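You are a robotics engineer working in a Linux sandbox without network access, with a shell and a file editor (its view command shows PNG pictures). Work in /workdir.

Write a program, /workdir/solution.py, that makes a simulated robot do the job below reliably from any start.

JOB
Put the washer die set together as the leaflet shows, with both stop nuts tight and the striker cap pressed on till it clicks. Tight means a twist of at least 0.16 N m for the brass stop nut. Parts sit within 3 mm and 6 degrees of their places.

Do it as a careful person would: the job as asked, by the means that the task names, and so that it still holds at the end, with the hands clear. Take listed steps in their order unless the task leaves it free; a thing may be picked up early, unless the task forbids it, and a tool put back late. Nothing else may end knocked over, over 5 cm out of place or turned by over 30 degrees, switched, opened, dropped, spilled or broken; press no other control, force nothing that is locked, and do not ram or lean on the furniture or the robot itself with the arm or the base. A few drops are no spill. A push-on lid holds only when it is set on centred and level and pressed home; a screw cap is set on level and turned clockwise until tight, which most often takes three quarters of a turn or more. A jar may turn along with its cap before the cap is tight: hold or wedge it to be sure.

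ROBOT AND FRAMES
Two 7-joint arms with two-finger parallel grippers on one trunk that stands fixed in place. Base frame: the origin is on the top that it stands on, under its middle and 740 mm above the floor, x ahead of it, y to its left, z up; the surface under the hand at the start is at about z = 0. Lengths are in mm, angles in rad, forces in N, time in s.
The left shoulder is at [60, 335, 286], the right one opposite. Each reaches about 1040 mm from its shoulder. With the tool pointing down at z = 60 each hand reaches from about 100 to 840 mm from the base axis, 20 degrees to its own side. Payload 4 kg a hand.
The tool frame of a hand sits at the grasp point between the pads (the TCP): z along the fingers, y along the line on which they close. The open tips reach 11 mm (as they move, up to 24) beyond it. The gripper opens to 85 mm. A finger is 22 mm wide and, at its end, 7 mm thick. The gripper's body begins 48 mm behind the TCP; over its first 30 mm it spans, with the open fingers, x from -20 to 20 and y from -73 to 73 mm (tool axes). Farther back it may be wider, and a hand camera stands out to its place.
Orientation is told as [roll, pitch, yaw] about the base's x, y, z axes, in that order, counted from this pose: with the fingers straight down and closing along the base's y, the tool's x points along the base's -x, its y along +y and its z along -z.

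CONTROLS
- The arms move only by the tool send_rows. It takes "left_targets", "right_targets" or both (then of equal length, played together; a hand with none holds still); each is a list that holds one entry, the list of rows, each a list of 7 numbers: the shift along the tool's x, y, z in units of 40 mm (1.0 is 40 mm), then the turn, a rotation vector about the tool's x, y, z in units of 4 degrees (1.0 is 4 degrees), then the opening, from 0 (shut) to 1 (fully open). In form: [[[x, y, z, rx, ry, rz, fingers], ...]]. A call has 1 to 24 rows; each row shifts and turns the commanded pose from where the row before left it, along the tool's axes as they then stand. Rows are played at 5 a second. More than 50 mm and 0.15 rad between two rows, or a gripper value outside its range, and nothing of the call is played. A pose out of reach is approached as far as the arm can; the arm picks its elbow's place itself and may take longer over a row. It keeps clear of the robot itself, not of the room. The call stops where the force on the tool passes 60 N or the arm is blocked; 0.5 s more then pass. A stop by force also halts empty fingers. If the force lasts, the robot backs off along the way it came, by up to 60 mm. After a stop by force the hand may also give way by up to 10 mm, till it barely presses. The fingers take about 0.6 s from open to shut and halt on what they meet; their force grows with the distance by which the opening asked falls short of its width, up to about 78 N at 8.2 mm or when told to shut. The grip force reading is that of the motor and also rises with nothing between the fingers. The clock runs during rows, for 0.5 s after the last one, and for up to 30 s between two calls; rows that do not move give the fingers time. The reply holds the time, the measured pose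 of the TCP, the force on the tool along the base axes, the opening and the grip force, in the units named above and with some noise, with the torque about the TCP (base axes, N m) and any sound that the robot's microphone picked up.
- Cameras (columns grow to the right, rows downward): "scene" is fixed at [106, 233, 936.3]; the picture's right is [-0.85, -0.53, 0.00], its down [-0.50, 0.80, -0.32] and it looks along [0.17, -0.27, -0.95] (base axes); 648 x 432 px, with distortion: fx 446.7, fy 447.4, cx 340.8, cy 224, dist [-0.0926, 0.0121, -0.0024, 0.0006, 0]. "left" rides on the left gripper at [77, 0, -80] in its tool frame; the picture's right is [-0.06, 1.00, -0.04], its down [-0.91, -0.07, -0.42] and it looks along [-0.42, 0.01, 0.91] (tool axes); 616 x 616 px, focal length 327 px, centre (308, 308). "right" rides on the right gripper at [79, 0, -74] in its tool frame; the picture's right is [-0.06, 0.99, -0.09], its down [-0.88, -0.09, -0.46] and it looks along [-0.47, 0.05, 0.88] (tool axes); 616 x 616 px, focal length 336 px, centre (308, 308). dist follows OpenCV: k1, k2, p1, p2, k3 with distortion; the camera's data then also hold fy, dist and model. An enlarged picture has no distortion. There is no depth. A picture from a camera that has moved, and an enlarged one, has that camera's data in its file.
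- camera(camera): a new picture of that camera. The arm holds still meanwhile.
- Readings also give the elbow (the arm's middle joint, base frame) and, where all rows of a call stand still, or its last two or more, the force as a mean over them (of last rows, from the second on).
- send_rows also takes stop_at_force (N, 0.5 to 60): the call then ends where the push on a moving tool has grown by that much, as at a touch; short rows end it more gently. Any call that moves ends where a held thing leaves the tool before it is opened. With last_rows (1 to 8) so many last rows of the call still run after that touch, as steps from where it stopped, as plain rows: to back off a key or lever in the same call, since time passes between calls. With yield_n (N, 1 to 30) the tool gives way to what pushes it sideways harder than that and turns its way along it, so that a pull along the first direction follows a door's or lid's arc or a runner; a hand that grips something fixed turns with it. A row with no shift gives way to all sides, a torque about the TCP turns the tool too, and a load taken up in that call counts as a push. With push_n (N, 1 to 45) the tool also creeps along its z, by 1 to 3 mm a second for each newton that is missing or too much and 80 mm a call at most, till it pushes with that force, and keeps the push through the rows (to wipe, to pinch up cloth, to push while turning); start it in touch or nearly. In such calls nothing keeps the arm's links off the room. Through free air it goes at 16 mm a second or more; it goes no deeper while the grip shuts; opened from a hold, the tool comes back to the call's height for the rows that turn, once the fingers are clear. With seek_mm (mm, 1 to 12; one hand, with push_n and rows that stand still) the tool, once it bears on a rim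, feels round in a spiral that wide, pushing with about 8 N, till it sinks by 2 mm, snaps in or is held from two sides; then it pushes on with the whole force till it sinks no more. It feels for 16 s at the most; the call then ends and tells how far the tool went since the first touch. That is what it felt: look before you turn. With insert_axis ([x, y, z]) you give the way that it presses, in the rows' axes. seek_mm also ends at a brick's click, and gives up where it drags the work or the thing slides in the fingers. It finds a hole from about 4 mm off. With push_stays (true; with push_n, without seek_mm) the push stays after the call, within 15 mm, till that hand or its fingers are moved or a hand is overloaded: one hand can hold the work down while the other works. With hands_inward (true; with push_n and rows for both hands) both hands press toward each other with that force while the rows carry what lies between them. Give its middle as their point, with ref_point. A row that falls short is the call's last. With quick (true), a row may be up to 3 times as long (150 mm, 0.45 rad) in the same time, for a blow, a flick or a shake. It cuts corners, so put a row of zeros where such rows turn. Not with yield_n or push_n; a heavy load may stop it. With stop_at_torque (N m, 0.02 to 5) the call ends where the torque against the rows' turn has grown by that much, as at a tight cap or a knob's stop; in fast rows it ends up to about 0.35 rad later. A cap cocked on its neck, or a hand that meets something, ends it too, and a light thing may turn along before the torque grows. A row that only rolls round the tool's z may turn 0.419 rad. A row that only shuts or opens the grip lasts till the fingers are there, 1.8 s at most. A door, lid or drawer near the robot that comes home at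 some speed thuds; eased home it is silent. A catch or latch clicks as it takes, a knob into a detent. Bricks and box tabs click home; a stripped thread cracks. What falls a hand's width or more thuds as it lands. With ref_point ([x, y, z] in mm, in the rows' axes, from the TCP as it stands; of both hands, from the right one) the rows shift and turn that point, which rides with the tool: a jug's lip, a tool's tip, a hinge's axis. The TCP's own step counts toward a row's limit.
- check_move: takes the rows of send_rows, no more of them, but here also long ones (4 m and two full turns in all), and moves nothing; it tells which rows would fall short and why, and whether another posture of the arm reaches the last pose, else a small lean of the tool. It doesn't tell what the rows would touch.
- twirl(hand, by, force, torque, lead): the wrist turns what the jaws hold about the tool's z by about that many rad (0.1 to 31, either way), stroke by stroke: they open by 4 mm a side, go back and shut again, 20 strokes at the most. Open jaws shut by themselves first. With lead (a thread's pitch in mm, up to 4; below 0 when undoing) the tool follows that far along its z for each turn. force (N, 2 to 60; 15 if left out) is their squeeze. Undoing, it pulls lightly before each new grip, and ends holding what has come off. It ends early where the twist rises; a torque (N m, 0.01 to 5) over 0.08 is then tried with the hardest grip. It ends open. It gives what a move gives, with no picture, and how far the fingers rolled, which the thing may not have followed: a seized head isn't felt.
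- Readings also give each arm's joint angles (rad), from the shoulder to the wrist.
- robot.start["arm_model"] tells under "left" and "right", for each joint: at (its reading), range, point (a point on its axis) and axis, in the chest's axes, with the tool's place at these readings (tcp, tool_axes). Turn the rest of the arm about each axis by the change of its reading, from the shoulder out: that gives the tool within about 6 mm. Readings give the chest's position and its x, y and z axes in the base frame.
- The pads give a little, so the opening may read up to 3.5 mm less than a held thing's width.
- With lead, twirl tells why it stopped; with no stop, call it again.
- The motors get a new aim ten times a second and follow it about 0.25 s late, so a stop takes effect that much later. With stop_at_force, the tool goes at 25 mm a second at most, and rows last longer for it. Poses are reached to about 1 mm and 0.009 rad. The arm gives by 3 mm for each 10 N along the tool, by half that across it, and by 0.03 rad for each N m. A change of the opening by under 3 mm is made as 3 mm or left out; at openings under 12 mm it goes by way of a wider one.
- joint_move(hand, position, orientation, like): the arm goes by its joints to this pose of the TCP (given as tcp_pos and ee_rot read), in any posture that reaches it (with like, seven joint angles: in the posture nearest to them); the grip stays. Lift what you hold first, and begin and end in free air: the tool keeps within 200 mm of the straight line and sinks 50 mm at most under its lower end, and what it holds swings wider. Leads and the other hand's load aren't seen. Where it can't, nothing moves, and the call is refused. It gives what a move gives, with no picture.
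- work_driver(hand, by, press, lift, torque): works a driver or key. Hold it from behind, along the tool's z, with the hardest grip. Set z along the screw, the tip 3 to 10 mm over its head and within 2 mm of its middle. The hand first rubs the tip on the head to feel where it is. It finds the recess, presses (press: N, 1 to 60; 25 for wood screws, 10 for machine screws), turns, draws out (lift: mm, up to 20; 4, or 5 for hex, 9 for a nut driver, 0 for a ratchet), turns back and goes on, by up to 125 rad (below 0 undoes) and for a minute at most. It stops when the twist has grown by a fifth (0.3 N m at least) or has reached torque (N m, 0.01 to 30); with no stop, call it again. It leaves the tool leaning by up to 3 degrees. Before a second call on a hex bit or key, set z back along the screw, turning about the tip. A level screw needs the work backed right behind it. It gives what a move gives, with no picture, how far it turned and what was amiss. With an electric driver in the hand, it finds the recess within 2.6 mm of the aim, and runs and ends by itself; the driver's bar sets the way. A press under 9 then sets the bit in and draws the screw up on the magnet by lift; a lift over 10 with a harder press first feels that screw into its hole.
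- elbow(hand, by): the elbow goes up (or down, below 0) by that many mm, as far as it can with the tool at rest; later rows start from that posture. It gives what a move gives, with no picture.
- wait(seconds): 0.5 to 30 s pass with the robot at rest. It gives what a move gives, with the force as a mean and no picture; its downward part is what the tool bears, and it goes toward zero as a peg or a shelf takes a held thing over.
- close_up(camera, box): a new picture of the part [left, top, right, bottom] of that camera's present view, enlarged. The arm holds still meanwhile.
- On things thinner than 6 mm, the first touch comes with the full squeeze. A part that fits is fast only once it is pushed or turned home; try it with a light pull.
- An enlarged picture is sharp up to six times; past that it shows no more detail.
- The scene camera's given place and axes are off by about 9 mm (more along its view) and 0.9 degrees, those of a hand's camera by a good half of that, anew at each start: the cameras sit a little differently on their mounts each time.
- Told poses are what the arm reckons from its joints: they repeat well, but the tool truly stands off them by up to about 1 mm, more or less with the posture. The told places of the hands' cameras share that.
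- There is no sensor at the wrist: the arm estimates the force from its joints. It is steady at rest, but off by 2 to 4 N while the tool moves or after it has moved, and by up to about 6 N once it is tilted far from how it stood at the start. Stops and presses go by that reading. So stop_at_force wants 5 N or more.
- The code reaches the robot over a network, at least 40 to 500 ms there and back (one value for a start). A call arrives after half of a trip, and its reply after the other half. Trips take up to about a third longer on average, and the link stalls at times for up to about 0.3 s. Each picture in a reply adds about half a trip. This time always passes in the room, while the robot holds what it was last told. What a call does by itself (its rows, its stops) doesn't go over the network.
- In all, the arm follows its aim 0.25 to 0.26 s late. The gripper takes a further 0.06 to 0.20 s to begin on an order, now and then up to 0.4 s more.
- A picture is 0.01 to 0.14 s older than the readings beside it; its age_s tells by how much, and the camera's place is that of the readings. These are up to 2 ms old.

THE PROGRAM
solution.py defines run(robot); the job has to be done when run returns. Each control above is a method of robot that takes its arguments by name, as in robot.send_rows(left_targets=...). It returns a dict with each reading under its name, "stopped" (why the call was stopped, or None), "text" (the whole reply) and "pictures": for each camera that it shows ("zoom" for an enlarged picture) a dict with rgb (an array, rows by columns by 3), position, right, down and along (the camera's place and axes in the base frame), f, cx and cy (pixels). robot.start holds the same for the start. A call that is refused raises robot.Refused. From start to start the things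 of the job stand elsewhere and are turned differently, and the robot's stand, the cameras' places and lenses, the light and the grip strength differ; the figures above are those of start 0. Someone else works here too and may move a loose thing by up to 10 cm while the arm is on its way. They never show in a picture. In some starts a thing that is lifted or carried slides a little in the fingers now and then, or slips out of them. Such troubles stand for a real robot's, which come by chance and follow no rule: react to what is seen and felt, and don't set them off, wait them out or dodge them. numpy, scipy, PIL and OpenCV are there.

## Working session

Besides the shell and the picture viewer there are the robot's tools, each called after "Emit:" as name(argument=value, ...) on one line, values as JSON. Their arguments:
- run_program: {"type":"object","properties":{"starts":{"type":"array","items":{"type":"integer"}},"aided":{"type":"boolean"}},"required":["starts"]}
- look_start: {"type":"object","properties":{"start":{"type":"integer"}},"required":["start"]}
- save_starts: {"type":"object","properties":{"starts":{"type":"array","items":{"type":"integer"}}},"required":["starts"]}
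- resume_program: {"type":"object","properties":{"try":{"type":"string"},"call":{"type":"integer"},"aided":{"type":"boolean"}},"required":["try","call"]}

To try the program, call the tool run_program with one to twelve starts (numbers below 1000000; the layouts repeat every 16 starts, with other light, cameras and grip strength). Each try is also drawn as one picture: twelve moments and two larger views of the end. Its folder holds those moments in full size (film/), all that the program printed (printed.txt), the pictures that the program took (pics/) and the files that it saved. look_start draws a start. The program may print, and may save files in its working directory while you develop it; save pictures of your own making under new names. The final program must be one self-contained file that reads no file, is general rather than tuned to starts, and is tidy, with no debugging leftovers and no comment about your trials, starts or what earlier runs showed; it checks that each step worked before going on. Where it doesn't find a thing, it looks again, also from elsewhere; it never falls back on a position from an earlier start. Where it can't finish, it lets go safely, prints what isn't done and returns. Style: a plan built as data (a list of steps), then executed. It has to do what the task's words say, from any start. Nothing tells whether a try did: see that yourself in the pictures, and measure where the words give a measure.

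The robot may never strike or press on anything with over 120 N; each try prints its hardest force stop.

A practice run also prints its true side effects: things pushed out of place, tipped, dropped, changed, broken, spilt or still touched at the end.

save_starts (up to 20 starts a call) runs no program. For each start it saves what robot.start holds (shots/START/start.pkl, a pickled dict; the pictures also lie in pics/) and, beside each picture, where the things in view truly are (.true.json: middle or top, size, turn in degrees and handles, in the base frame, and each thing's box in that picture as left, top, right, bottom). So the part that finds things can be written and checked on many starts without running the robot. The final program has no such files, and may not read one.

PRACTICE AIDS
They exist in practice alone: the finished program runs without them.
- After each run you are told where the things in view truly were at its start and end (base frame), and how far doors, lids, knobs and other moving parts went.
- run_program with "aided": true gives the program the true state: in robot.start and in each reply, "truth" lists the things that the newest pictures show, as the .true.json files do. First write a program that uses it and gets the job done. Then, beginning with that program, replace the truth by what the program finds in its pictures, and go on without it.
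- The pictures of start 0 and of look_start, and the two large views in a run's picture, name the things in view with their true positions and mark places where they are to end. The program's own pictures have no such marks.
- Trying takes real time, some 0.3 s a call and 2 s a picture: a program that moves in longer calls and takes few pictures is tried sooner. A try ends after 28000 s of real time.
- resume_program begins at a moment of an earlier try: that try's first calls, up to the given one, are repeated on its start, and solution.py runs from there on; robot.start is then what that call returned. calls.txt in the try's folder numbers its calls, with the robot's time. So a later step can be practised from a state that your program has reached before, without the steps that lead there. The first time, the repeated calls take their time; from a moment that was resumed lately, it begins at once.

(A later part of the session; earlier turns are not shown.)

View /workdir/tmp/scenes0.png

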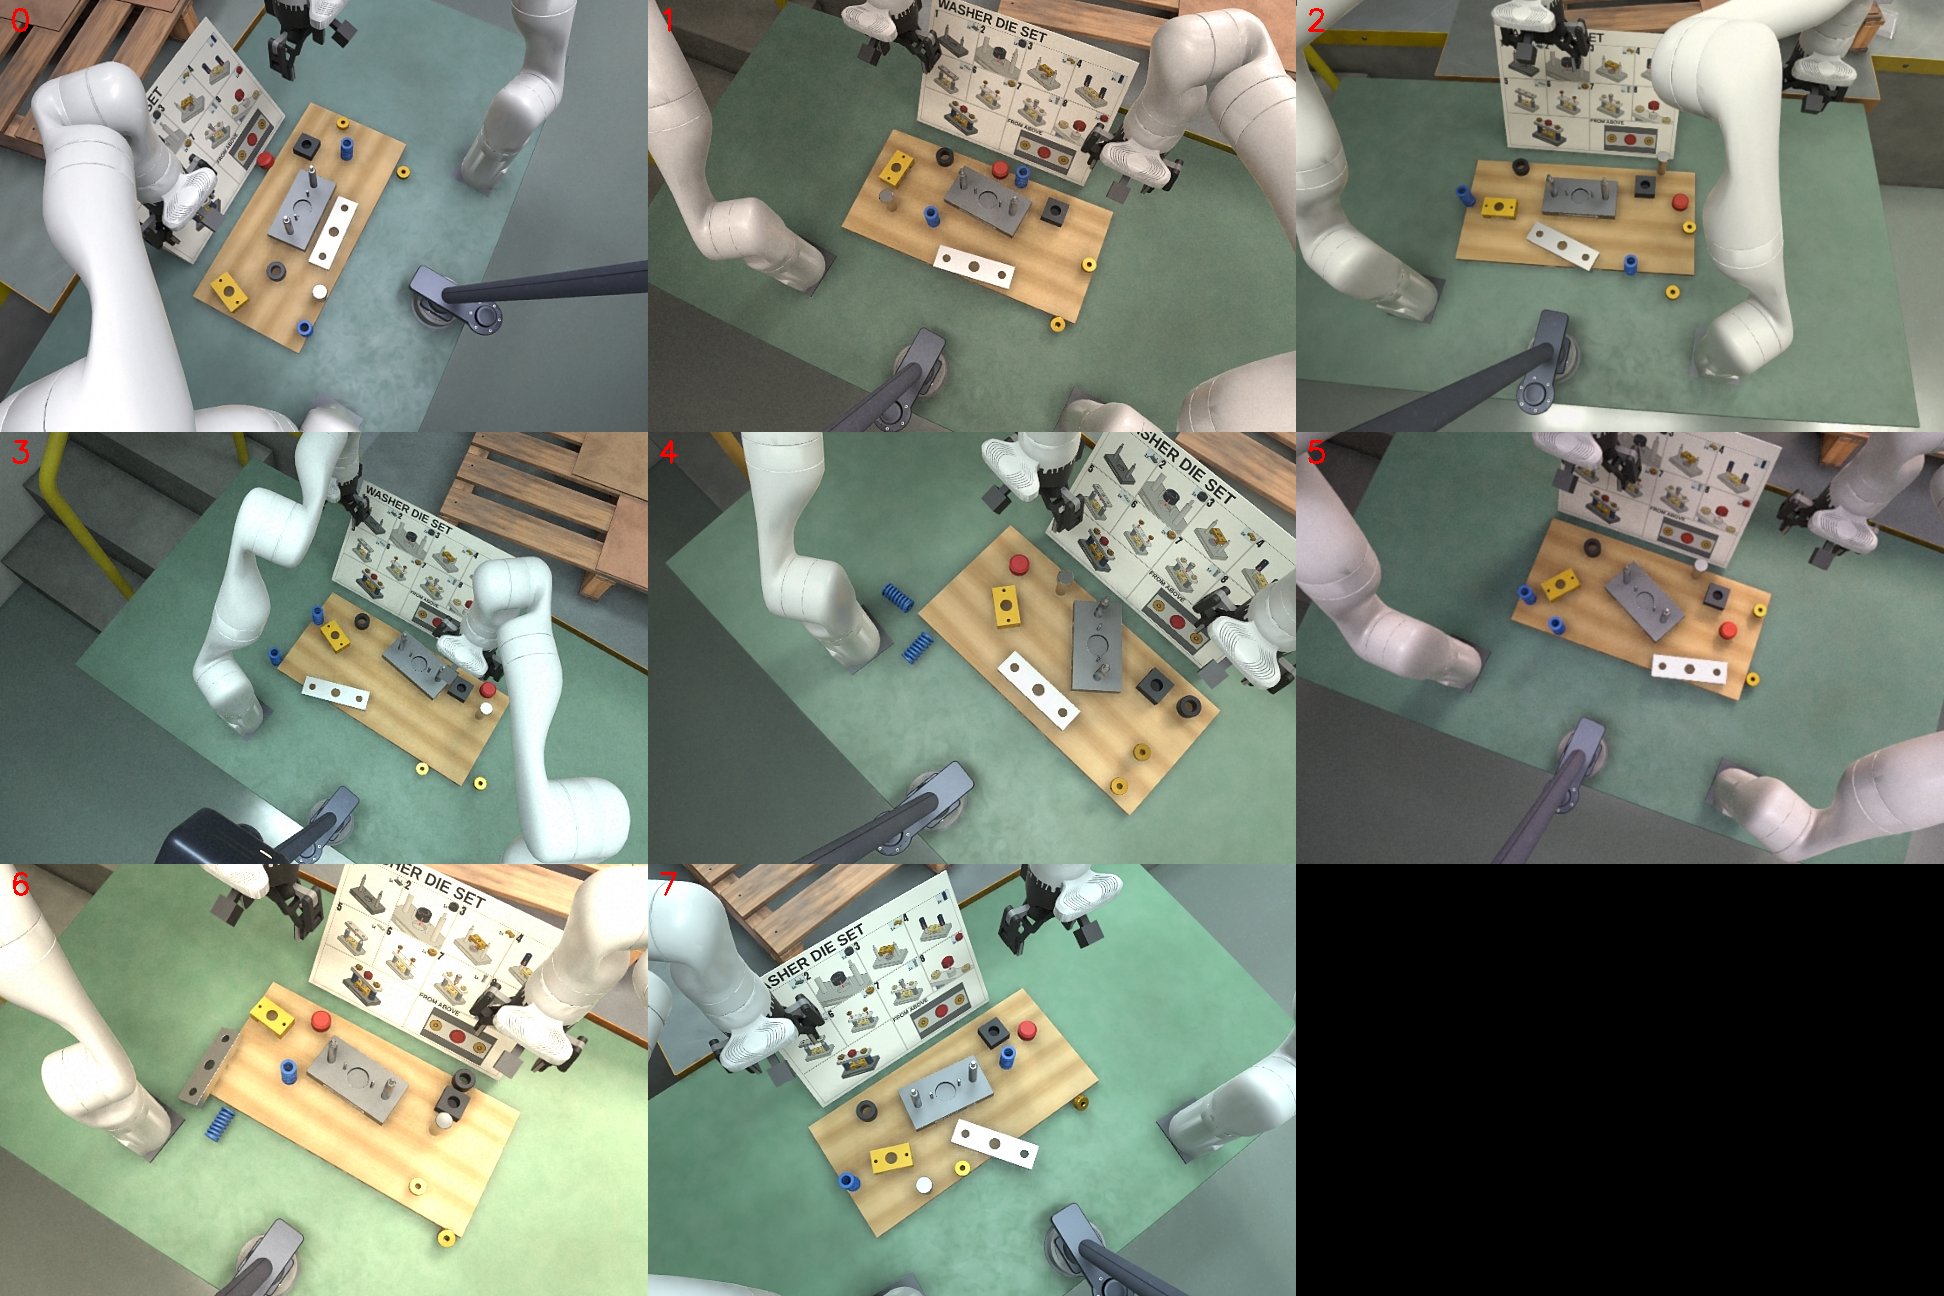

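View /workdir/tmp/scenes1.png

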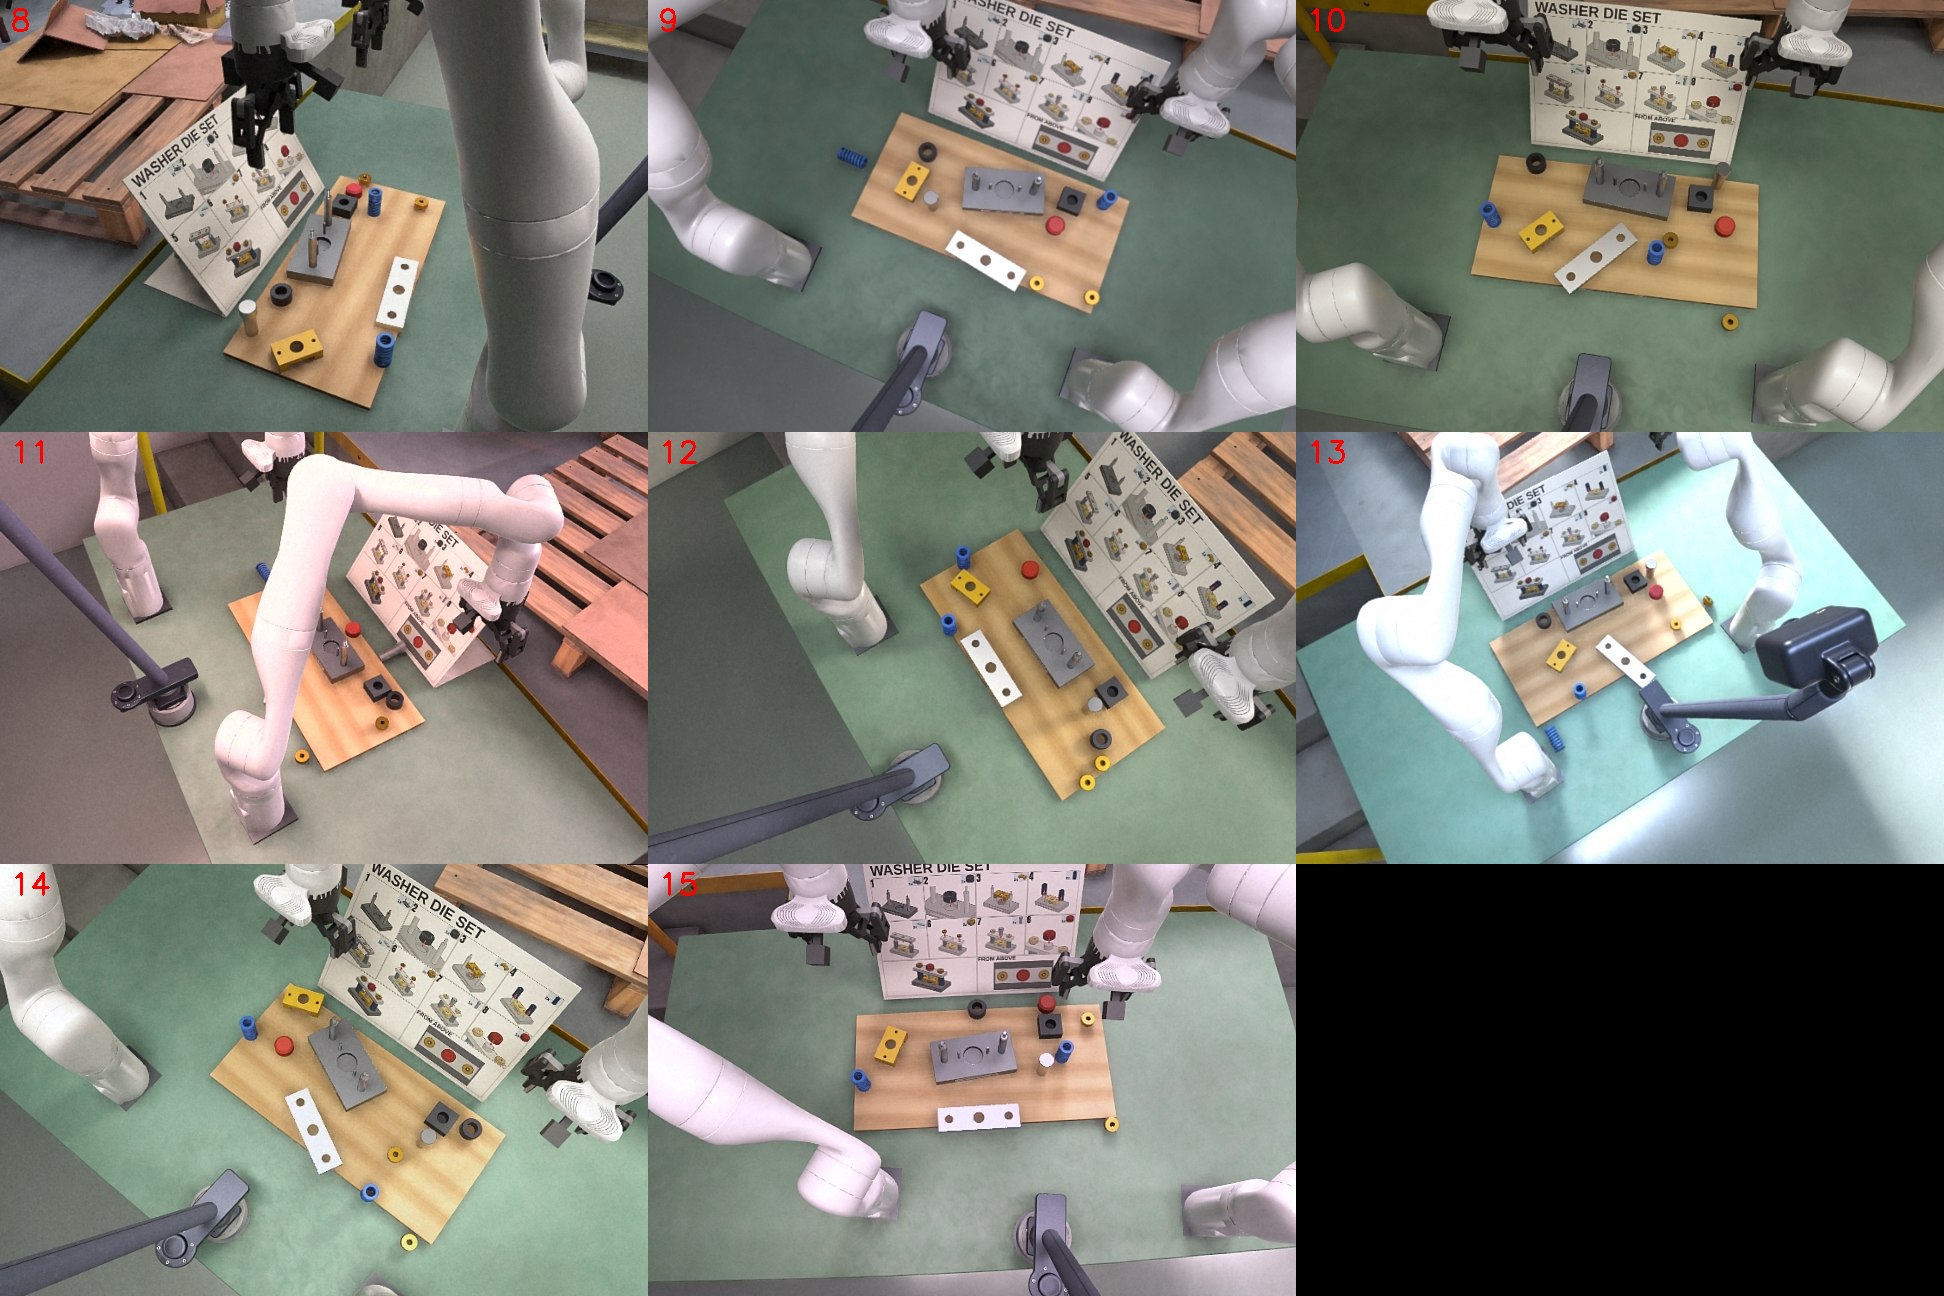

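```bash
cd /workdir; python3 -c "
import json,pickle
for i in range(16):
    d=json.load(open(f'shots/{i}/pics/000_scene.true.json'))
    s=pickle.load(open(f'shots/{i}/start.pkl','rb'))
    print('---',i, s['left_tcp_pos'],s['left_ee_rot'],s['right_tcp_pos'],s['right_ee_rot'], s['pictures']['scene']['position'],s['pictures']['scene']['rgb'].shape,s['pictures']['left']['rgb'].shape,s['pictures']['left']['f'])
    for t in d['things']:
        print('  %-26s'%t['name'],[int(x) for x in t['centre']],[int(x) for x in t['size']],int(t['yaw']),t['tilt'],[int(x) for x in t['foot_top_z']], {k:v for k,v in t.items() if k not in ('name','centre','size','yaw','tilt','foot_top_z','box')} or '')
"
```

```text
--- 0 [432.5, 156.0, 283.2] [0.0, 0.0, 0.0] [426.1, -172.3, 329.4] [0.002, 0.0, 0.0] [106.  233.  936.3] (432, 648, 3) (616, 616, 3) 327.4
  die shoe                   [355, -19, 70] [170, 90, 116] -82 0 [12, 128] 
  die ring                   [325, 127, 23] [40, 40, 22] 66 0 [12, 34] 
  yellow stripper bridge     [382, 217, 24] [76, 44, 24] -18 0 [12, 36] 
  blue die spring            [204, 196, 42] [29, 29, 60] 112 0 [12, 72] 
  blue die spring            [346, -191, 42] [29, 29, 60] 12 0 [12, 72] 
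  punch plate                [268, -12, 20] [164, 48, 16] 99 0 [12, 28] 
  blanking punch             [215, 122, 48] [30, 30, 72] 8 0 [12, 84] 
  red striker cap            [500, -78, 17] [39, 39, 22] -87 21 [-1, 34] 
  brass stop nut             [395, -254, 21] [30, 30, 18] 47 0 [12, 30] 
  brass stop nut             [211, -223, 9] [30, 30, 18] -69 0 [0, 18] 
  washer die set leaflet     [609, 11, 132] [420, 193, 265] -85 0 [0, 265] 
  washer die set kit board   [346, -13, 18] [540, 260, 36] -85 0 [0, 36] 
--- 1 [470.9, 271.3, 262.6] [0.0, 0.0, 0.0] [429.5, -163.8, 276.2] [0.004, 0.002, -0.007] [  53.3 -108.2  952.9] (432, 648, 3) (616, 616, 3) 330.0
  die shoe                   [372, 47, 67] [170, 90, 116] -92 0 [9, 125] 
  die ring                   [421, 182, 20] [40, 40, 22] -173 0 [9, 31] 
  yellow stripper bridge     [344, 262, 21] [76, 44, 24] -2 0 [9, 33] 
  blue die spring            [280, 132, 39] [29, 29, 60] -107 0 [9, 69] 
  blue die spring            [450, 4, 39] [29, 29, 60] 86 0 [9, 69] 
  punch plate                [230, 5, 17] [164, 48, 16] 101 0 [9, 25] 
  blanking punch             [265, 229, 45] [30, 30, 72] -177 0 [9, 81] 
  red striker cap            [452, 57, 20] [39, 39, 22] 162 0 [9, 31] 
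  brass stop nut             [345, -205, 18] [30, 30, 18] 149 0 [9, 27] 
  brass stop nut             [209, -199, 8] [30, 30, 18] 30 18 [-6, 22] 
  washer die set leaflet     [592, 93, 129] [420, 193, 265] -86 0 [-3, 262] 
  washer die set kit board   [329, 50, 15] [540, 260, 36] -85 0 [-3, 33] 
--- 2 [454.6, 69.3, 367.2] [-0.002, 0.0, 0.0] [484.9, -371.9, 313.0] [0.0, 0.0, 0.0] [ -89.3 -170.8  985.6] (432, 648, 3) (616, 616, 3) 397.7
  die shoe                   [358, 24, 68] [170, 90, 116] -83 0 [10, 126] 
  die ring                   [414, 186, 21] [40, 40, 22] 39 0 [10, 32] 
  yellow stripper bridge     [297, 203, 22] [76, 44, 24] 97 0 [10, 34] 
  blue die spring            [213, -123, 40] [29, 29, 60] 147 0 [10, 70] 
  blue die spring            [306, 284, 40] [29, 29, 60] -85 0 [10, 70] 
  punch plate                [234, 37, 18] [164, 48, 16] -107 0 [10, 26] 
  blanking punch             [470, -152, 46] [30, 30, 72] -68 0 [10, 82] 
  red striker cap            [391, -208, 21] [39, 39, 22] -85 0 [10, 32] 
  brass stop nut             [330, -237, 19] [30, 30, 18] -160 0 [10, 28] 
  brass stop nut             [177, -222, 7] [30, 30, 18] 159 0 [-2, 16] 
  washer die set leaflet     [590, 43, 131] [420, 193, 265] -84 0 [-2, 264] 
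  washer die set kit board   [323, 20, 16] [540, 260, 36] -83 0 [-2, 34] 
--- 3 [524.7, 400.9, 289.0] [0.0, 0.0, -0.002] [375.1, -23.5, 359.7] [0.0, 0.0, 0.0] [ -40.5  -66.2 1348.9] (432, 648, 3) (616, 616, 3) 352.4
  die shoe                   [435, 71, 69] [170, 90, 116] 86 0 [11, 127] 
  die ring                   [439, 257, 22] [40, 40, 22] 170 0 [11, 33] 
  yellow stripper bridge     [360, 284, 23] [76, 44, 24] 73 0 [11, 35] 
  blue die spring            [221, 365, 29] [29, 29, 60] 113 0 [-1, 59] 
  blue die spring            [373, 351, 41] [29, 29, 60] -150 0 [11, 71] 
  punch plate                [245, 187, 19] [164, 48, 16] -66 0 [11, 27] 
  blanking punch             [428, -123, 47] [30, 30, 72] -115 0 [11, 83] 
  red striker cap            [493, -102, 22] [39, 39, 22] -110 0 [11, 33] 
  brass stop nut             [235, -91, 10] [30, 30, 18] -179 17 [-3, 24] 
  brass stop nut             [292, -220, 8] [30, 30, 18] -15 0 [-1, 17] 
  washer die set leaflet     [612, 208, 132] [420, 193, 265] -83 0 [-1, 265] 
  washer die set kit board   [360, 93, 17] [540, 260, 36] -84 0 [-1, 35] 
--- 4 [399.8, 226.3, 289.8] [0.002, 0.0, -0.002] [446.6, -108.3, 308.7] [0.0, 0.0, 0.002] [  91.3  -56.4 1019.2] (432, 648, 3) (616, 616, 3) 398.1
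  die shoe                   [404, 30, 68] [170, 90, 116] -133 0 [10, 126] 
  die ring                   [461, -162, 21] [40, 40, 22] -153 0 [10, 32] 
  yellow stripper bridge     [322, 197, 22] [76, 44, 24] -121 0 [10, 34] 
  blue die spring            [143, 242, 12] [29, 29, 60] -80 90 [-6, 30] 
  blue die spring            [174, 346, 12] [29, 29, 60] -168 90 [-7, 32] 
  punch plate                [266, 36, 18] [164, 48, 16] 97 0 [10, 26] 
  blanking punch             [429, 159, 46] [30, 30, 72] 48 0 [10, 82] 
  red striker cap            [397, 248, 21] [39, 39, 22] -102 0 [10, 32] 
  brass stop nut             [337, -168, 19] [30, 30, 18] 45 0 [10, 28] 
  brass stop nut             [266, -186, 19] [30, 30, 18] 174 0 [10, 28] 
  washer die set leaflet     [608, 77, 130] [420, 193, 265] -83 0 [-2, 263] 
  washer die set kit board   [346, 46, 16] [540, 260, 36] -83 0 [-2, 34] 
--- 5 [434.4, 151.4, 336.7] [0.0, 0.0, 0.002] [499.4, -213.7, 297.2] [0.0, 0.0, 0.0] [109.3 -49.3 985.7] (432, 648, 3) (616, 616, 3) 332.6
  die shoe                   [357, 14, 66] [170, 90, 116] -113 0 [8, 124] 
  die ring                   [424, 175, 19] [40, 40, 22] 167 0 [8, 30] 
  yellow stripper bridge     [313, 200, 20] [76, 44, 24] -36 0 [8, 32] 
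  blue die spring            [258, 253, 38] [29, 29, 60] 27 0 [8, 68] 
  blue die spring            [223, 164, 38] [29, 29, 60] -72 0 [8, 68] 
  punch plate                [259, -137, 16] [164, 48, 16] -72 0 [8, 24] 
  blanking punch             [466, -67, 44] [30, 30, 72] -29 0 [8, 80] 
  red striker cap            [375, -183, 19] [39, 39, 22] -46 0 [8, 30] 
  brass stop nut             [447, -231, 17] [30, 30, 18] 48 0 [8, 26] 
  brass stop nut             [298, -276, 5] [30, 30, 18] -96 0 [-4, 14] 
  washer die set leaflet     [593, 92, 129] [420, 193, 265] -85 0 [-4, 262] 
  washer die set kit board   [349, 14, 14] [540, 260, 36] -85 0 [-4, 32] 
--- 6 [384.1, 253.3, 336.2] [0.0, -0.002, 0.002] [446.1, -111.8, 268.5] [0.0, 0.0, 0.0] [ 41.4 -33.3 955.5] (432, 648, 3) (616, 616, 3) 389.1
  die shoe                   [361, 64, 65] [170, 90, 116] -90 0 [7, 123] 
  die ring                   [477, -98, 18] [40, 40, 22] -46 0 [7, 29] 
  yellow stripper bridge     [368, 268, 19] [76, 44, 24] -92 0 [7, 31] 
  blue die spring            [292, 172, 37] [29, 29, 60] -98 0 [7, 67] 
  blue die spring            [145, 221, 10] [29, 29, 60] 95 90 [-11, 30] 
  punch plate                [222, 302, 13] [164, 48, 16] -171 23 [-5, 32] 
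  blanking punch             [368, -105, 43] [30, 30, 72] -144 0 [7, 79] 
  red striker cap            [418, 188, 18] [39, 39, 22] -156 0 [7, 29] 
  brass stop nut             [260, -133, 16] [30, 30, 18] 169 0 [7, 25] 
  brass stop nut             [219, -222, 6] [30, 30, 18] -4 18 [-8, 20] 
  washer die set leaflet     [599, 65, 128] [420, 193, 265] -84 0 [-5, 260] 
  washer die set kit board   [335, 38, 13] [540, 260, 36] -84 0 [-5, 31] 
--- 7 [475.2, 263.9, 301.7] [0.0, -0.001, 0.0] [433.5, -153.9, 332.4] [0.002, -0.001, 0.0] [109.2 174.4 957.2] (432, 648, 3) (616, 616, 3) 339.4
  die shoe                   [378, 58, 67] [170, 90, 116] -94 0 [9, 125] 
  die ring                   [425, 212, 20] [40, 40, 22] 121 0 [9, 31] 
  yellow stripper bridge     [316, 213, 21] [76, 44, 24] 72 0 [9, 33] 
  blue die spring            [313, 302, 39] [29, 29, 60] -150 0 [9, 69] 
  blue die spring            [374, -83, 39] [29, 29, 60] -106 0 [9, 69] 
  punch plate                [240, 28, 17] [164, 48, 16] -140 0 [9, 25] 
  blanking punch             [233, 183, 45] [30, 30, 72] 167 0 [9, 81] 
  red striker cap            [410, -157, 20] [39, 39, 22] -6 0 [9, 31] 
  brass stop nut             [231, 106, 18] [30, 30, 18] -102 0 [9, 27] 
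  brass stop nut             [226, -167, 9] [30, 30, 18] -14 46 [-11, 28] 
  washer die set leaflet     [596, 86, 129] [420, 193, 265] -85 0 [-3, 262] 
  washer die set kit board   [353, 51, 15] [540, 260, 36] -85 0 [-3, 33] 
--- 8 [432.0, 157.6, 347.8] [0.0, 0.0, 0.0] [412.8, -203.1, 342.7] [0.0, 0.0, 0.0] [160.  639.4 700.9] (432, 648, 3) (616, 616, 3) 405.6
  die shoe                   [425, 13, 63] [170, 90, 116] 98 0 [5, 121] 
  die ring                   [445, 151, 16] [40, 40, 22] -47 0 [5, 27] 
  yellow stripper bridge     [368, 249, 17] [76, 44, 24] 46 0 [5, 29] 
  blue die spring            [363, -143, 35] [29, 29, 60] 47 0 [5, 65] 
  blue die spring            [234, 207, 35] [29, 29, 60] -81 0 [5, 65] 
  punch plate                [249, 63, 13] [164, 48, 16] 95 0 [5, 21] 
  blanking punch             [459, 238, 41] [30, 30, 72] 5 0 [5, 77] 
  red striker cap            [426, -189, 16] [39, 39, 22] 19 0 [5, 27] 
  brass stop nut             [417, -240, 14] [30, 30, 18] -164 0 [5, 23] 
  brass stop nut             [271, -201, 14] [30, 30, 18] -117 0 [5, 23] 
  washer die set leaflet     [607, 9, 125] [420, 193, 265] -93 0 [-7, 258] 
  washer die set kit board   [354, 23, 11] [540, 260, 36] -90 0 [-7, 29] 
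--- 9 [434.1, 151.7, 301.2] [0.0, 0.0, 0.0] [485.5, -243.8, 276.2] [0.0, 0.0, 0.0] [ 64.  -67.4 982.6] (432, 648, 3) (616, 616, 3) 380.7
  die shoe                   [364, -33, 60] [170, 90, 116] -73 0 [2, 118] 
  die ring                   [387, 151, 13] [40, 40, 22] 56 0 [2, 24] 
  yellow stripper bridge     [312, 154, 14] [76, 44, 24] 173 0 [2, 26] 
  blue die spring            [318, 301, 4] [29, 29, 60] -3 90 [-13, 22] 
  blue die spring            [419, -240, 32] [29, 29, 60] 148 0 [2, 62] 
  punch plate                [212, -49, 10] [164, 48, 16] -100 0 [2, 18] 
  blanking punch             [281, 95, 38] [30, 30, 72] 39 0 [2, 74] 
  red striker cap            [334, -159, 13] [39, 39, 22] -31 0 [2, 24] 
  brass stop nut             [206, -162, 11] [30, 30, 18] -175 0 [2, 20] 
  brass stop nut             [219, -276, 11] [30, 30, 18] -29 0 [2, 20] 
  washer die set leaflet     [573, -21, 123] [420, 193, 265] -92 0 [-10, 256] 
  washer die set kit board   [324, -22, 8] [540, 260, 36] -91 0 [-10, 26] 
--- 10 [421.2, 184.6, 351.3] [0.0, 0.0, 0.0] [493.3, -226.8, 293.5] [0.0, 0.0, 0.0] [-41.1 -26.2 916.8] (432, 648, 3) (616, 616, 3) 351.5
  die shoe                   [412, -9, 65] [170, 90, 116] 86 0 [7, 123] 
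  die ring                   [443, 187, 18] [40, 40, 22] -179 0 [7, 29] 
  yellow stripper bridge     [297, 144, 19] [76, 44, 24] 138 0 [7, 31] 
  blue die spring            [310, 244, 37] [29, 29, 60] 78 0 [7, 67] 
  blue die spring            [283, -75, 37] [29, 29, 60] -103 0 [7, 67] 
  punch plate                [264, 33, 15] [164, 48, 16] -41 0 [7, 23] 
  blanking punch             [457, -182, 43] [30, 30, 72] 113 0 [7, 79] 
  red striker cap            [365, -203, 18] [39, 39, 22] 90 0 [7, 29] 
  brass stop nut             [319, -101, 16] [30, 30, 18] 7 0 [7, 25] 
  brass stop nut             [181, -228, 4] [30, 30, 18] 110 0 [-5, 13] 
  washer die set leaflet     [601, 5, 127] [420, 193, 265] -88 0 [-5, 260] 
  washer die set kit board   [336, -3, 13] [540, 260, 36] -88 0 [-5, 31] 
--- 11 [368.0, 77.2, 360.8] [0.0, 0.0, 0.0] [538.6, -367.3, 284.4] [0.0, 0.0, 0.002] [ -68.3 -750.  1108.7] (432, 648, 3) (616, 616, 3) 376.1
  die shoe                   [394, -65, 62] [170, 90, 116] -93 0 [4, 120] 
  die ring                   [440, -265, 15] [40, 40, 22] -61 0 [4, 26] 
  yellow stripper bridge     [439, 125, 16] [76, 44, 24] -169 0 [4, 28] 
  blue die spring            [384, 262, 6] [29, 29, 60] 179 90 [-12, 24] 
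  blue die spring            [306, 105, 34] [29, 29, 60] -29 0 [4, 64] 
  punch plate                [251, -68, 12] [164, 48, 16] -131 0 [4, 20] 
  blanking punch             [520, -145, 7] [30, 30, 72] 89 82 [-16, 31] 
  red striker cap            [475, -39, 15] [39, 39, 22] -99 0 [4, 26] 
  brass stop nut             [380, -299, 13] [30, 30, 18] 2 0 [4, 22] 
  brass stop nut             [189, -272, 1] [30, 30, 18] 18 0 [-8, 10] 
  washer die set leaflet     [657, -73, 124] [420, 193, 265] -93 0 [-8, 257] 
  washer die set kit board   [359, -63, 10] [540, 260, 36] -93 0 [-8, 28] 
--- 12 [382.9, 256.0, 366.6] [0.0, 0.0, 0.007] [442.1, -125.5, 316.9] [0.0, 0.0, 0.002] [108.8 -80.7 975. ] (432, 648, 3) (616, 616, 3) 347.6
  die shoe                   [378, 87, 67] [170, 90, 116] -88 0 [9, 125] 
  die ring                   [350, -129, 20] [40, 40, 22] 138 0 [9, 31] 
  yellow stripper bridge     [294, 282, 21] [76, 44, 24] -71 0 [9, 33] 
  blue die spring            [210, 227, 39] [29, 29, 60] -162 0 [9, 69] 
  blue die spring            [313, 343, 39] [29, 29, 60] -135 0 [9, 69] 
  punch plate                [239, 109, 17] [164, 48, 16] 90 0 [9, 25] 
  blanking punch             [363, -66, 45] [30, 30, 72] 35 0 [9, 81] 
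  red striker cap            [429, 253, 20] [39, 39, 22] -73 0 [9, 31] 
  brass stop nut             [326, -168, 18] [30, 30, 18] -135 0 [9, 27] 
  brass stop nut             [280, -183, 18] [30, 30, 18] 15 0 [9, 27] 
  washer die set leaflet     [610, 128, 130] [420, 193, 265] -89 0 [-3, 262] 
  washer die set kit board   [343, 86, 15] [540, 260, 36] -88 0 [-3, 33] 
--- 13 [442.1, 126.6, 329.6] [0.0, 0.0, 0.002] [506.3, -387.3, 277.6] [-0.002, 0.001, 0.0] [-151.4  258.2 1331. ] (432, 648, 3) (616, 616, 3) 407.0
  die shoe                   [359, -19, 64] [170, 90, 116] 84 0 [6, 122] 
  die ring                   [385, 103, 17] [40, 40, 22] -114 0 [6, 28] 
  yellow stripper bridge     [276, 118, 18] [76, 44, 24] 112 0 [6, 30] 
  blue die spring            [167, 132, 36] [29, 29, 60] 163 0 [6, 66] 
  blue die spring            [109, 248, 9] [29, 29, 60] -96 90 [-9, 26] 
  punch plate                [170, -9, 14] [164, 48, 16] -167 0 [6, 22] 
  blanking punch             [337, -209, 42] [30, 30, 72] 53 0 [6, 78] 
  red striker cap            [284, -191, 17] [39, 39, 22] 155 0 [6, 28] 
  brass stop nut             [177, -177, 15] [30, 30, 18] 131 0 [6, 24] 
  brass stop nut             [184, -291, 7] [30, 30, 18] -68 46 [-13, 26] 
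  washer die set leaflet     [538, -23, 127] [420, 193, 265] -93 0 [-6, 260] 
  washer die set kit board   [274, -8, 12] [540, 260, 36] -93 0 [-6, 30] 
  narrow flattened carton    [892, -531, 138] [492, 299, 5] -93 0 [135, 140] 
--- 14 [434.8, 147.8, 272.4] [0.0, 0.0, -0.004] [450.9, -304.1, 287.0] [0.0, -0.002, -0.002] [  90.7 -172.9  972.1] (432, 648, 3) (616, 616, 3) 366.4
  die shoe                   [374, 13, 70] [170, 90, 116] -112 0 [12, 128] 
  die ring                   [434, -253, 23] [40, 40, 22] 42 0 [12, 34] 
  yellow stripper bridge     [420, 170, 24] [76, 44, 24] -67 0 [12, 36] 
  blue die spring            [297, 204, 42] [29, 29, 60] 68 0 [12, 72] 
  blue die spring            [209, -184, 42] [29, 29, 60] 4 0 [12, 72] 
  punch plate                [230, -26, 20] [164, 48, 16] 66 0 [12, 28] 
  blanking punch             [351, -198, 48] [30, 30, 72] -158 0 [12, 84] 
  red striker cap            [321, 133, 23] [39, 39, 22] -101 0 [12, 34] 
  brass stop nut             [298, -175, 21] [30, 30, 18] -52 0 [12, 30] 
  brass stop nut             [192, -297, 9] [30, 30, 18] -80 0 [0, 18] 
  washer die set leaflet     [582, -24, 132] [420, 193, 265] -86 0 [0, 265] 
  washer die set kit board   [327, -53, 18] [540, 260, 36] -86 0 [0, 36] 
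--- 15 [408.5, 358.7, 329.7] [0.0, -0.002, 0.002] [374.0, -34.9, 285.4] [-0.002, 0.001, 0.0] [ -2.9 136.  958.9] (432, 648, 3) (616, 616, 3) 342.7
  die shoe                   [352, 154, 70] [170, 90, 116] -77 0 [12, 128] 
  die ring                   [465, 153, 23] [40, 40, 22] 111 0 [12, 34] 
  yellow stripper bridge     [366, 329, 24] [76, 44, 24] 164 0 [12, 36] 
  blue die spring            [280, 378, 42] [29, 29, 60] 117 0 [12, 72] 
  blue die spring            [369, -33, 42] [29, 29, 60] -164 0 [12, 72] 
  punch plate                [223, 135, 20] [164, 48, 16] 97 0 [12, 28] 
  blanking punch             [334, 9, 48] [30, 30, 72] 88 0 [12, 84] 
  red striker cap            [488, 1, 23] [39, 39, 22] 104 0 [12, 34] 
  brass stop nut             [456, -89, 21] [30, 30, 18] 170 0 [12, 30] 
  brass stop nut             [229, -137, 11] [30, 30, 18] -18 17 [-3, 25] 
  washer die set kit board   [342, 135, 18] [540, 260, 36] -83 0 [0, 36] 
  washer die set leaflet     [605, 165, 133] [420, 193, 265] -83 0 [0, 265] 
```

```bash
cd /workdir; cat > solution.py <<'EOF'
import numpy as np
def run(robot):
    print([m for m in dir(robot) if not m.startswith('_')])
    r = robot.joint_move(hand='left', position=[380, 380, 300], orientation=[0,0,0])
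    print(r['text'])
    r = robot.joint_move(hand='right', position=[380, -380, 300], orientation=[0,0,0])
    print(r.keys())
    r = robot.close_up(camera='scene', box=[260,0,500,190])
    print(r['text'], {k:(v if k!='rgb' else v.shape) for k,v in r['pictures']['zoom'].items()})
    for box in ([275,15,383,87],[365,35,473,107],[265,55,373,127],[355,80,463,152],[265,95,373,167],[345,115,453,187]):
        r = robot.close_up(camera='scene', box=box)
    r = robot.close_up(camera='scene', box=[286,160,394,232])
    print(r.get('truth'))
EOF
```

```text
(no output)
```

Emit:
run_program(starts=[1], aided=true)

```text
start 1: the program ran to its end; ended at 7 s after 10 calls; force stops 0; side effects: none; picture: runs/002_start1/film.png
truly, at the start (base frame, mm): die shoe middle [372.0, 47.0, 67.0], turned -92.0 degrees; die ring middle [421.0, 182.0, 20.0], turned -173.0 degrees; yellow stripper bridge middle [344.0, 262.0, 21.0], turned -2.0 degrees; blue die spring middle [280.0, 132.0, 39.0], turned -107.0 degrees; blue die spring middle [450.0, 4.0, 39.0], turned 86.0 degrees; punch plate middle [230.0, 5.0, 17.0], turned 101.0 degrees; blanking punch middle [265.0, 229.0, 45.0], turned -177.0 degrees; red striker cap middle [452.0, 57.0, 20.0], turned 162.0 degrees; brass stop nut middle [345.0, -205.0, 18.0], turned 149.0 degrees; brass stop nut middle [209.0, -199.0, 8.0], turned 30.0 degrees; washer die set leaflet middle [592.0, 93.0, 129.0], turned -86.0 degrees; washer die set kit board middle [329.0, 50.0, 15.0], turned -85.0 degrees
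truly, at the end (base frame, mm): die shoe middle [372.0, 47.0, 67.0], turned -92.0 degrees; die ring middle [421.0, 182.0, 20.0], turned -173.0 degrees; yellow stripper bridge middle [344.0, 262.0, 21.0], turned -2.0 degrees; blue die spring middle [280.0, 132.0, 39.0], turned -107.0 degrees; blue die spring middle [450.0, 4.0, 39.0], turned 86.0 degrees; punch plate middle [230.0, 5.0, 17.0], turned 101.0 degrees; blanking punch middle [265.0, 229.0, 45.0], turned -177.0 degrees; red striker cap middle [452.0, 57.0, 20.0], turned 162.0 degrees; brass stop nut middle [345.0, -205.0, 18.0], turned 149.0 degrees; brass stop nut middle [209.0, -199.0, 8.0], turned 30.0 degrees; washer die set leaflet middle [592.0, 93.0, 129.0], turned -86.0 degrees; washer die set kit board middle [329.0, 50.0, 15.0], turned -85.0 degrees
est position: [-0.0, 0.3, 285.8]
chest axes: [[1.0, 0.0001, 0.0], [-0.0001, 1.0, 0.0], [0.0, 0.0, 1.0]]
dict_keys(['stopped', 'text', 'time_s', 'left_tcp_pos', 'left_ee_rot', 'left_ft_force', 'left_wrist_torque', 'left_finger_gap', 'left_finger_force', 'left_joint angles', 'left_elbow', 'right_tcp_pos', 'right_ee_rot', 'right_ft_force', 'right_wrist_torque', 'right_finger_gap', 'right_finger_force', 'right_joint angles', 'right_elbow', 'chest position', 'chest axes', 'truth', 'pictures'])
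2.23 times; it has an f, cx and cy of its own {'position': array([  53.3, -108.2,  952.9]), 'right': array([ 0.4714, -0.8819,  0.    ]), 'down': array([-0.8363, -0.447 , -0.3176]), 'along': array([ 0.2801,  0.1497, -0.9482]), 'f': 1016.9, 'cx': 212.0, 'cy': 489.2, 'age_s': 0.064, 'rgb': (436, 648, 3)}
[{'name': 'die shoe', 'centre': [372.0, 47.0, 67.0], 'size': [170.0, 90.0, 116.0], 'yaw': -92.0, 'tilt': 0, 'foot_top_z': [9.0, 125.0]}, {'name': 'die ring', 'centre': [421.0, 182.0, 20.0], 'size': [40.0, 40.0, 22.0], 'yaw': -173.0, 'tilt': 0, 'foot_top_z': [9.0, 31.0]}, {'name': 'yellow stripper bridge', 'centre': [344.0, 262.0, 21.0], 'size': [76.0, 44.0, 24.0], 'yaw': -2.0, 'tilt': 0, 'foot_top_z': [9.0, 33.0]}, {'name': 'blue die spring', 'centre': [280.0, 132.0, 39.0], 'size': [29.0, 29.0, 60.0], 'yaw': -107.0, 'tilt': 0, 'foot_top_z': [9.0, 69.0]}, {'name': 'blue die spring', 'centre': [450.0, 4.0, 39.0], 'size': [29.0, 29.0, 60.0], 'yaw': 86.0, 'tilt': 0, 'foot_top_z': [9.0, 69.0]}, {'name': 'punch plate', 'centre': [230.0, 5.0, 17.0], 'size': [164.0, 48.0, 16.0], 'yaw': 101.0, 'tilt': 0, 'foot_top_z': [9.0, 25.0]}, {'name': 'blanking punch', 'centre': [265.0, 229.0, 45.0], 'size': [30.0, 30.0, 72.0], 'yaw': -177.0, 'tilt': 0, 'foot_top_z': [9.0, 81.0]}, {'name': 'red striker cap', 'centre': [452.0, 57.0, 20.0], 'size': [39.0, 39.0, 22.0], 'yaw': 162.0, 'tilt': 0, 'foot_top_z': [9.0, 31.0]}, {'name': 'brass stop nut', 'centre': [345.0, -205.0, 18.0], 'size': [30.0, 30.0, 18.0], 'yaw': 149.0, 'tilt': 0, 'foot_top_z': [9.0, 27.0]}, {'name': 'brass stop nut', 'centre': [209.0, -199.0, 8.0], 'size': [30.0, 30.0, 18.0], 'yaw': 30.0, 'tilt': 18, 'foot_top_z': [-6.0, 22.0]}, {'name': 'washer die set leaflet', 'centre': [592.0, 93.0, 129.0], 'size': [420.0, 193.0, 265.0], 'yaw':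 -86.0, 'tilt': 0, 'foot_top_z': [-3.0, 262.0]}, {'name': 'washer die set kit board', 'centre': [329.0, 50.0, 15.0], 'size': [540.0, 260.0, 36.0], 'yaw': -85.0, 'tilt': 0, 'foot_top_z': [-3.0, 33.0]}]
```

```bash
cd /workdir; ls -R runs/002_start1 | head -70; head -c 1500 runs/002_start1/printed.txt; cat runs/002_start1/calls.txt | cut -c1-200; python3 -c "
import cv2,glob,numpy as np
fs=sorted(glob.glob('runs/002_start1/pics/*zoom*.png')); print(fs)
ims=[cv2.imread(f) for f in fs[1:7]]
cv2.imwrite('tmp/a.png',np.vstack([np.hstack(ims[i*2:i*2+2]) for i in range(3)]))
"
```

```text
runs/002_start1:
calls.txt
film
film.png
pics
printed.txt
solution.py

runs/002_start1/film:
00_0s.png
01_0s.png
02_0s.png
03_6s.png
04_6s.png
05_6s.png
06_6s.png
07_6s.png
08_6s.png
09_7s.png
10_7s.png
11_7s.png

runs/002_start1/pics:
000_left.json
000_left.png
000_right.json
000_right.png
000_scene.json
000_scene.png
004_zoom.json
004_zoom.png
005_zoom.json
005_zoom.png
006_zoom.json
006_zoom.png
007_zoom.json
007_zoom.png
008_zoom.json
008_zoom.png
009_zoom.json
009_zoom.png
010_zoom.json
010_zoom.png
011_zoom.json
011_zoom.png
['Refused', 'start']
time_s: 2.3
left_tcp_pos: [379.9, 380.0, 299.6]
left_ee_rot: [0.0, -0.002, 0.003]
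left_ft_force: [0.0, -1.0, -0.4]
left_wrist_torque: [0.15, 0.05, 0.02]
left_finger_gap: 85.2
left_finger_force: 0.1
left_joint angles: [-1.182, 0.766, -1.873, 1.799, 0.724, 1.607, 2.374]
left_elbow: [156.0, 601.1, 593.2]
right_tcp_pos: [429.4, -163.7, 276.1]
right_ee_rot: [0.004, 0.002, -0.007]
right_ft_force: [0.0, 0.0, 0.0]
right_wrist_torque: [0.01, 0.0, -0.01]
right_finger_gap: 85.2
right_finger_force: 0.0
right_joint angles: [-0.173, 0.37, -0.82, 1.634, 0.278, 1.26, 2.436]
right_elbow: [203.8, -362.8, 680.0]
chest position: [-0.0, 0.3, 285.8]
chest axes: [[1.0, 0.0001, 0.0], [-0.0001, 1.0, 0.0], [0.0, 0.0, 1.0]]
dict_keys(['stopped', 'text', 'time_s', 'left_tcp_pos', 'left_ee_rot', 'left_ft_force', 'left_wrist_torque', 'left_finger_gap', 'left_finger_force', 'left_joint angles', 'left_elbow', 'right_tcp_pos', 'right_ee_rot', 'right_ft_force', 'right_wrist_torque', 'right_finger_gap', 'right_finger_force', 'right_joint angles', 'right_elbow', 'chest position', 'chest axes', 'truth', 'pictures'])
2.23 times; it has an f, cx and cy of its own {'position': array([  53.3, -108.2,  952.9]), 'right': array([ 0.4714, -0.8819,  0.    ]), 'down': array([-0.8363, -0.447 , -0.3176]), 'along': array([ 0.2801,  0.1497, -0.9482]), 'f': 1016.9, 'cx': 212.0, 'cy': 489.2, 'age_s': 0.064, 'rgb': (436, 648, 3)}
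[{'name': 'die shoe', 'centre': [372.0, 47.0, 67.0], 'size': [170.0, 90.0, 116.1 2.3 s joint_move
2 5.8 s joint_move
3 5.8 s close_up
4 5.9 s close_up
5 6.0 s close_up
6 6.1 s close_up
7 6.3 s close_up
8 6.4 s close_up
9 6.5 s close_up
10 6.6 s close_up
['runs/002_start1/pics/004_zoom.png', 'runs/002_start1/pics/005_zoom.png', 'runs/002_start1/pics/006_zoom.png', 'runs/002_start1/pics/007_zoom.png', 'runs/002_start1/pics/008_zoom.png', 'runs/002_start1/pics/009_zoom.png', 'runs/002_start1/pics/010_zoom.png', 'runs/002_start1/pics/011_zoom.png']
```

View /workdir/tmp/a.png

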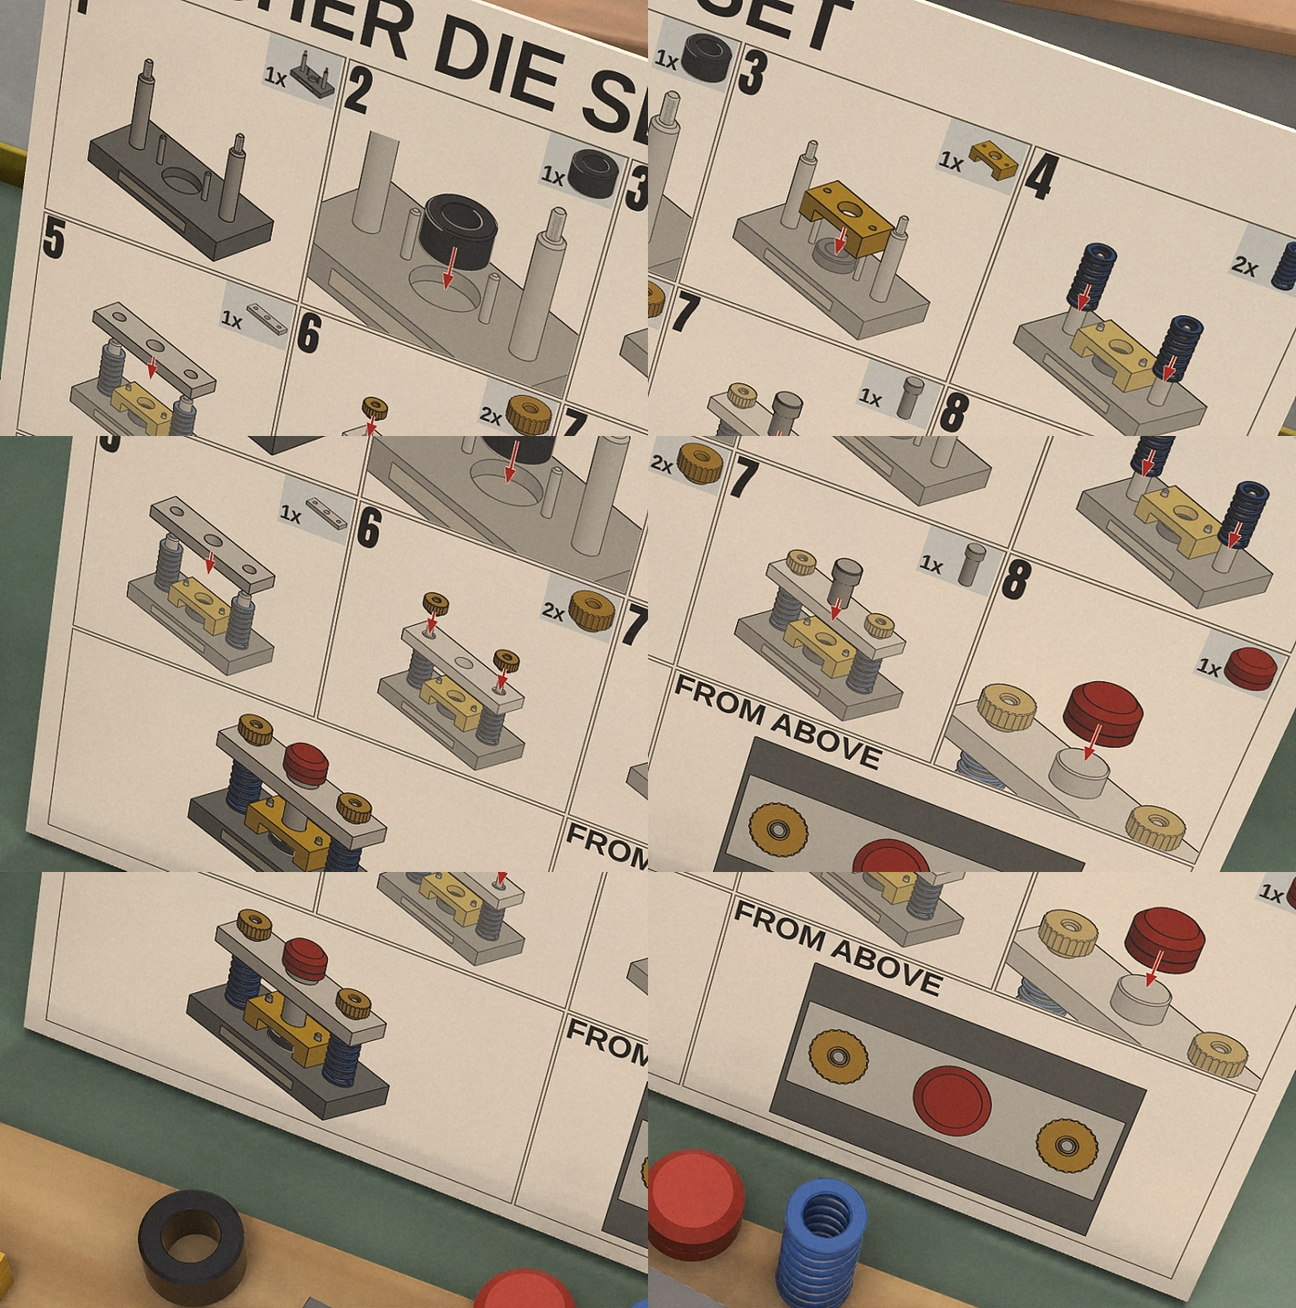

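```bash
cd /workdir; ls; ls runs; cat solution.py
```

```text
pics
runs
shots
solution.py
start0
tmp
002_start1
import numpy as np
def run(robot):
    print([m for m in dir(robot) if not m.startswith('_')])
    r = robot.joint_move(hand='left', position=[380, 380, 300], orientation=[0,0,0])
    print(r['text'])
    r = robot.joint_move(hand='right', position=[380, -380, 300], orientation=[0,0,0])
    print(r.keys())
    r = robot.close_up(camera='scene', box=[260,0,500,190])
    print(r['text'], {k:(v if k!='rgb' else v.shape) for k,v in r['pictures']['zoom'].items()})
    for box in ([275,15,383,87],[365,35,473,107],[265,55,373,127],[355,80,463,152],[265,95,373,167],[345,115,453,187]):
        r = robot.close_up(camera='scene', box=box)
    r = robot.close_up(camera='scene', box=[286,160,394,232])
    print(r.get('truth'))
```

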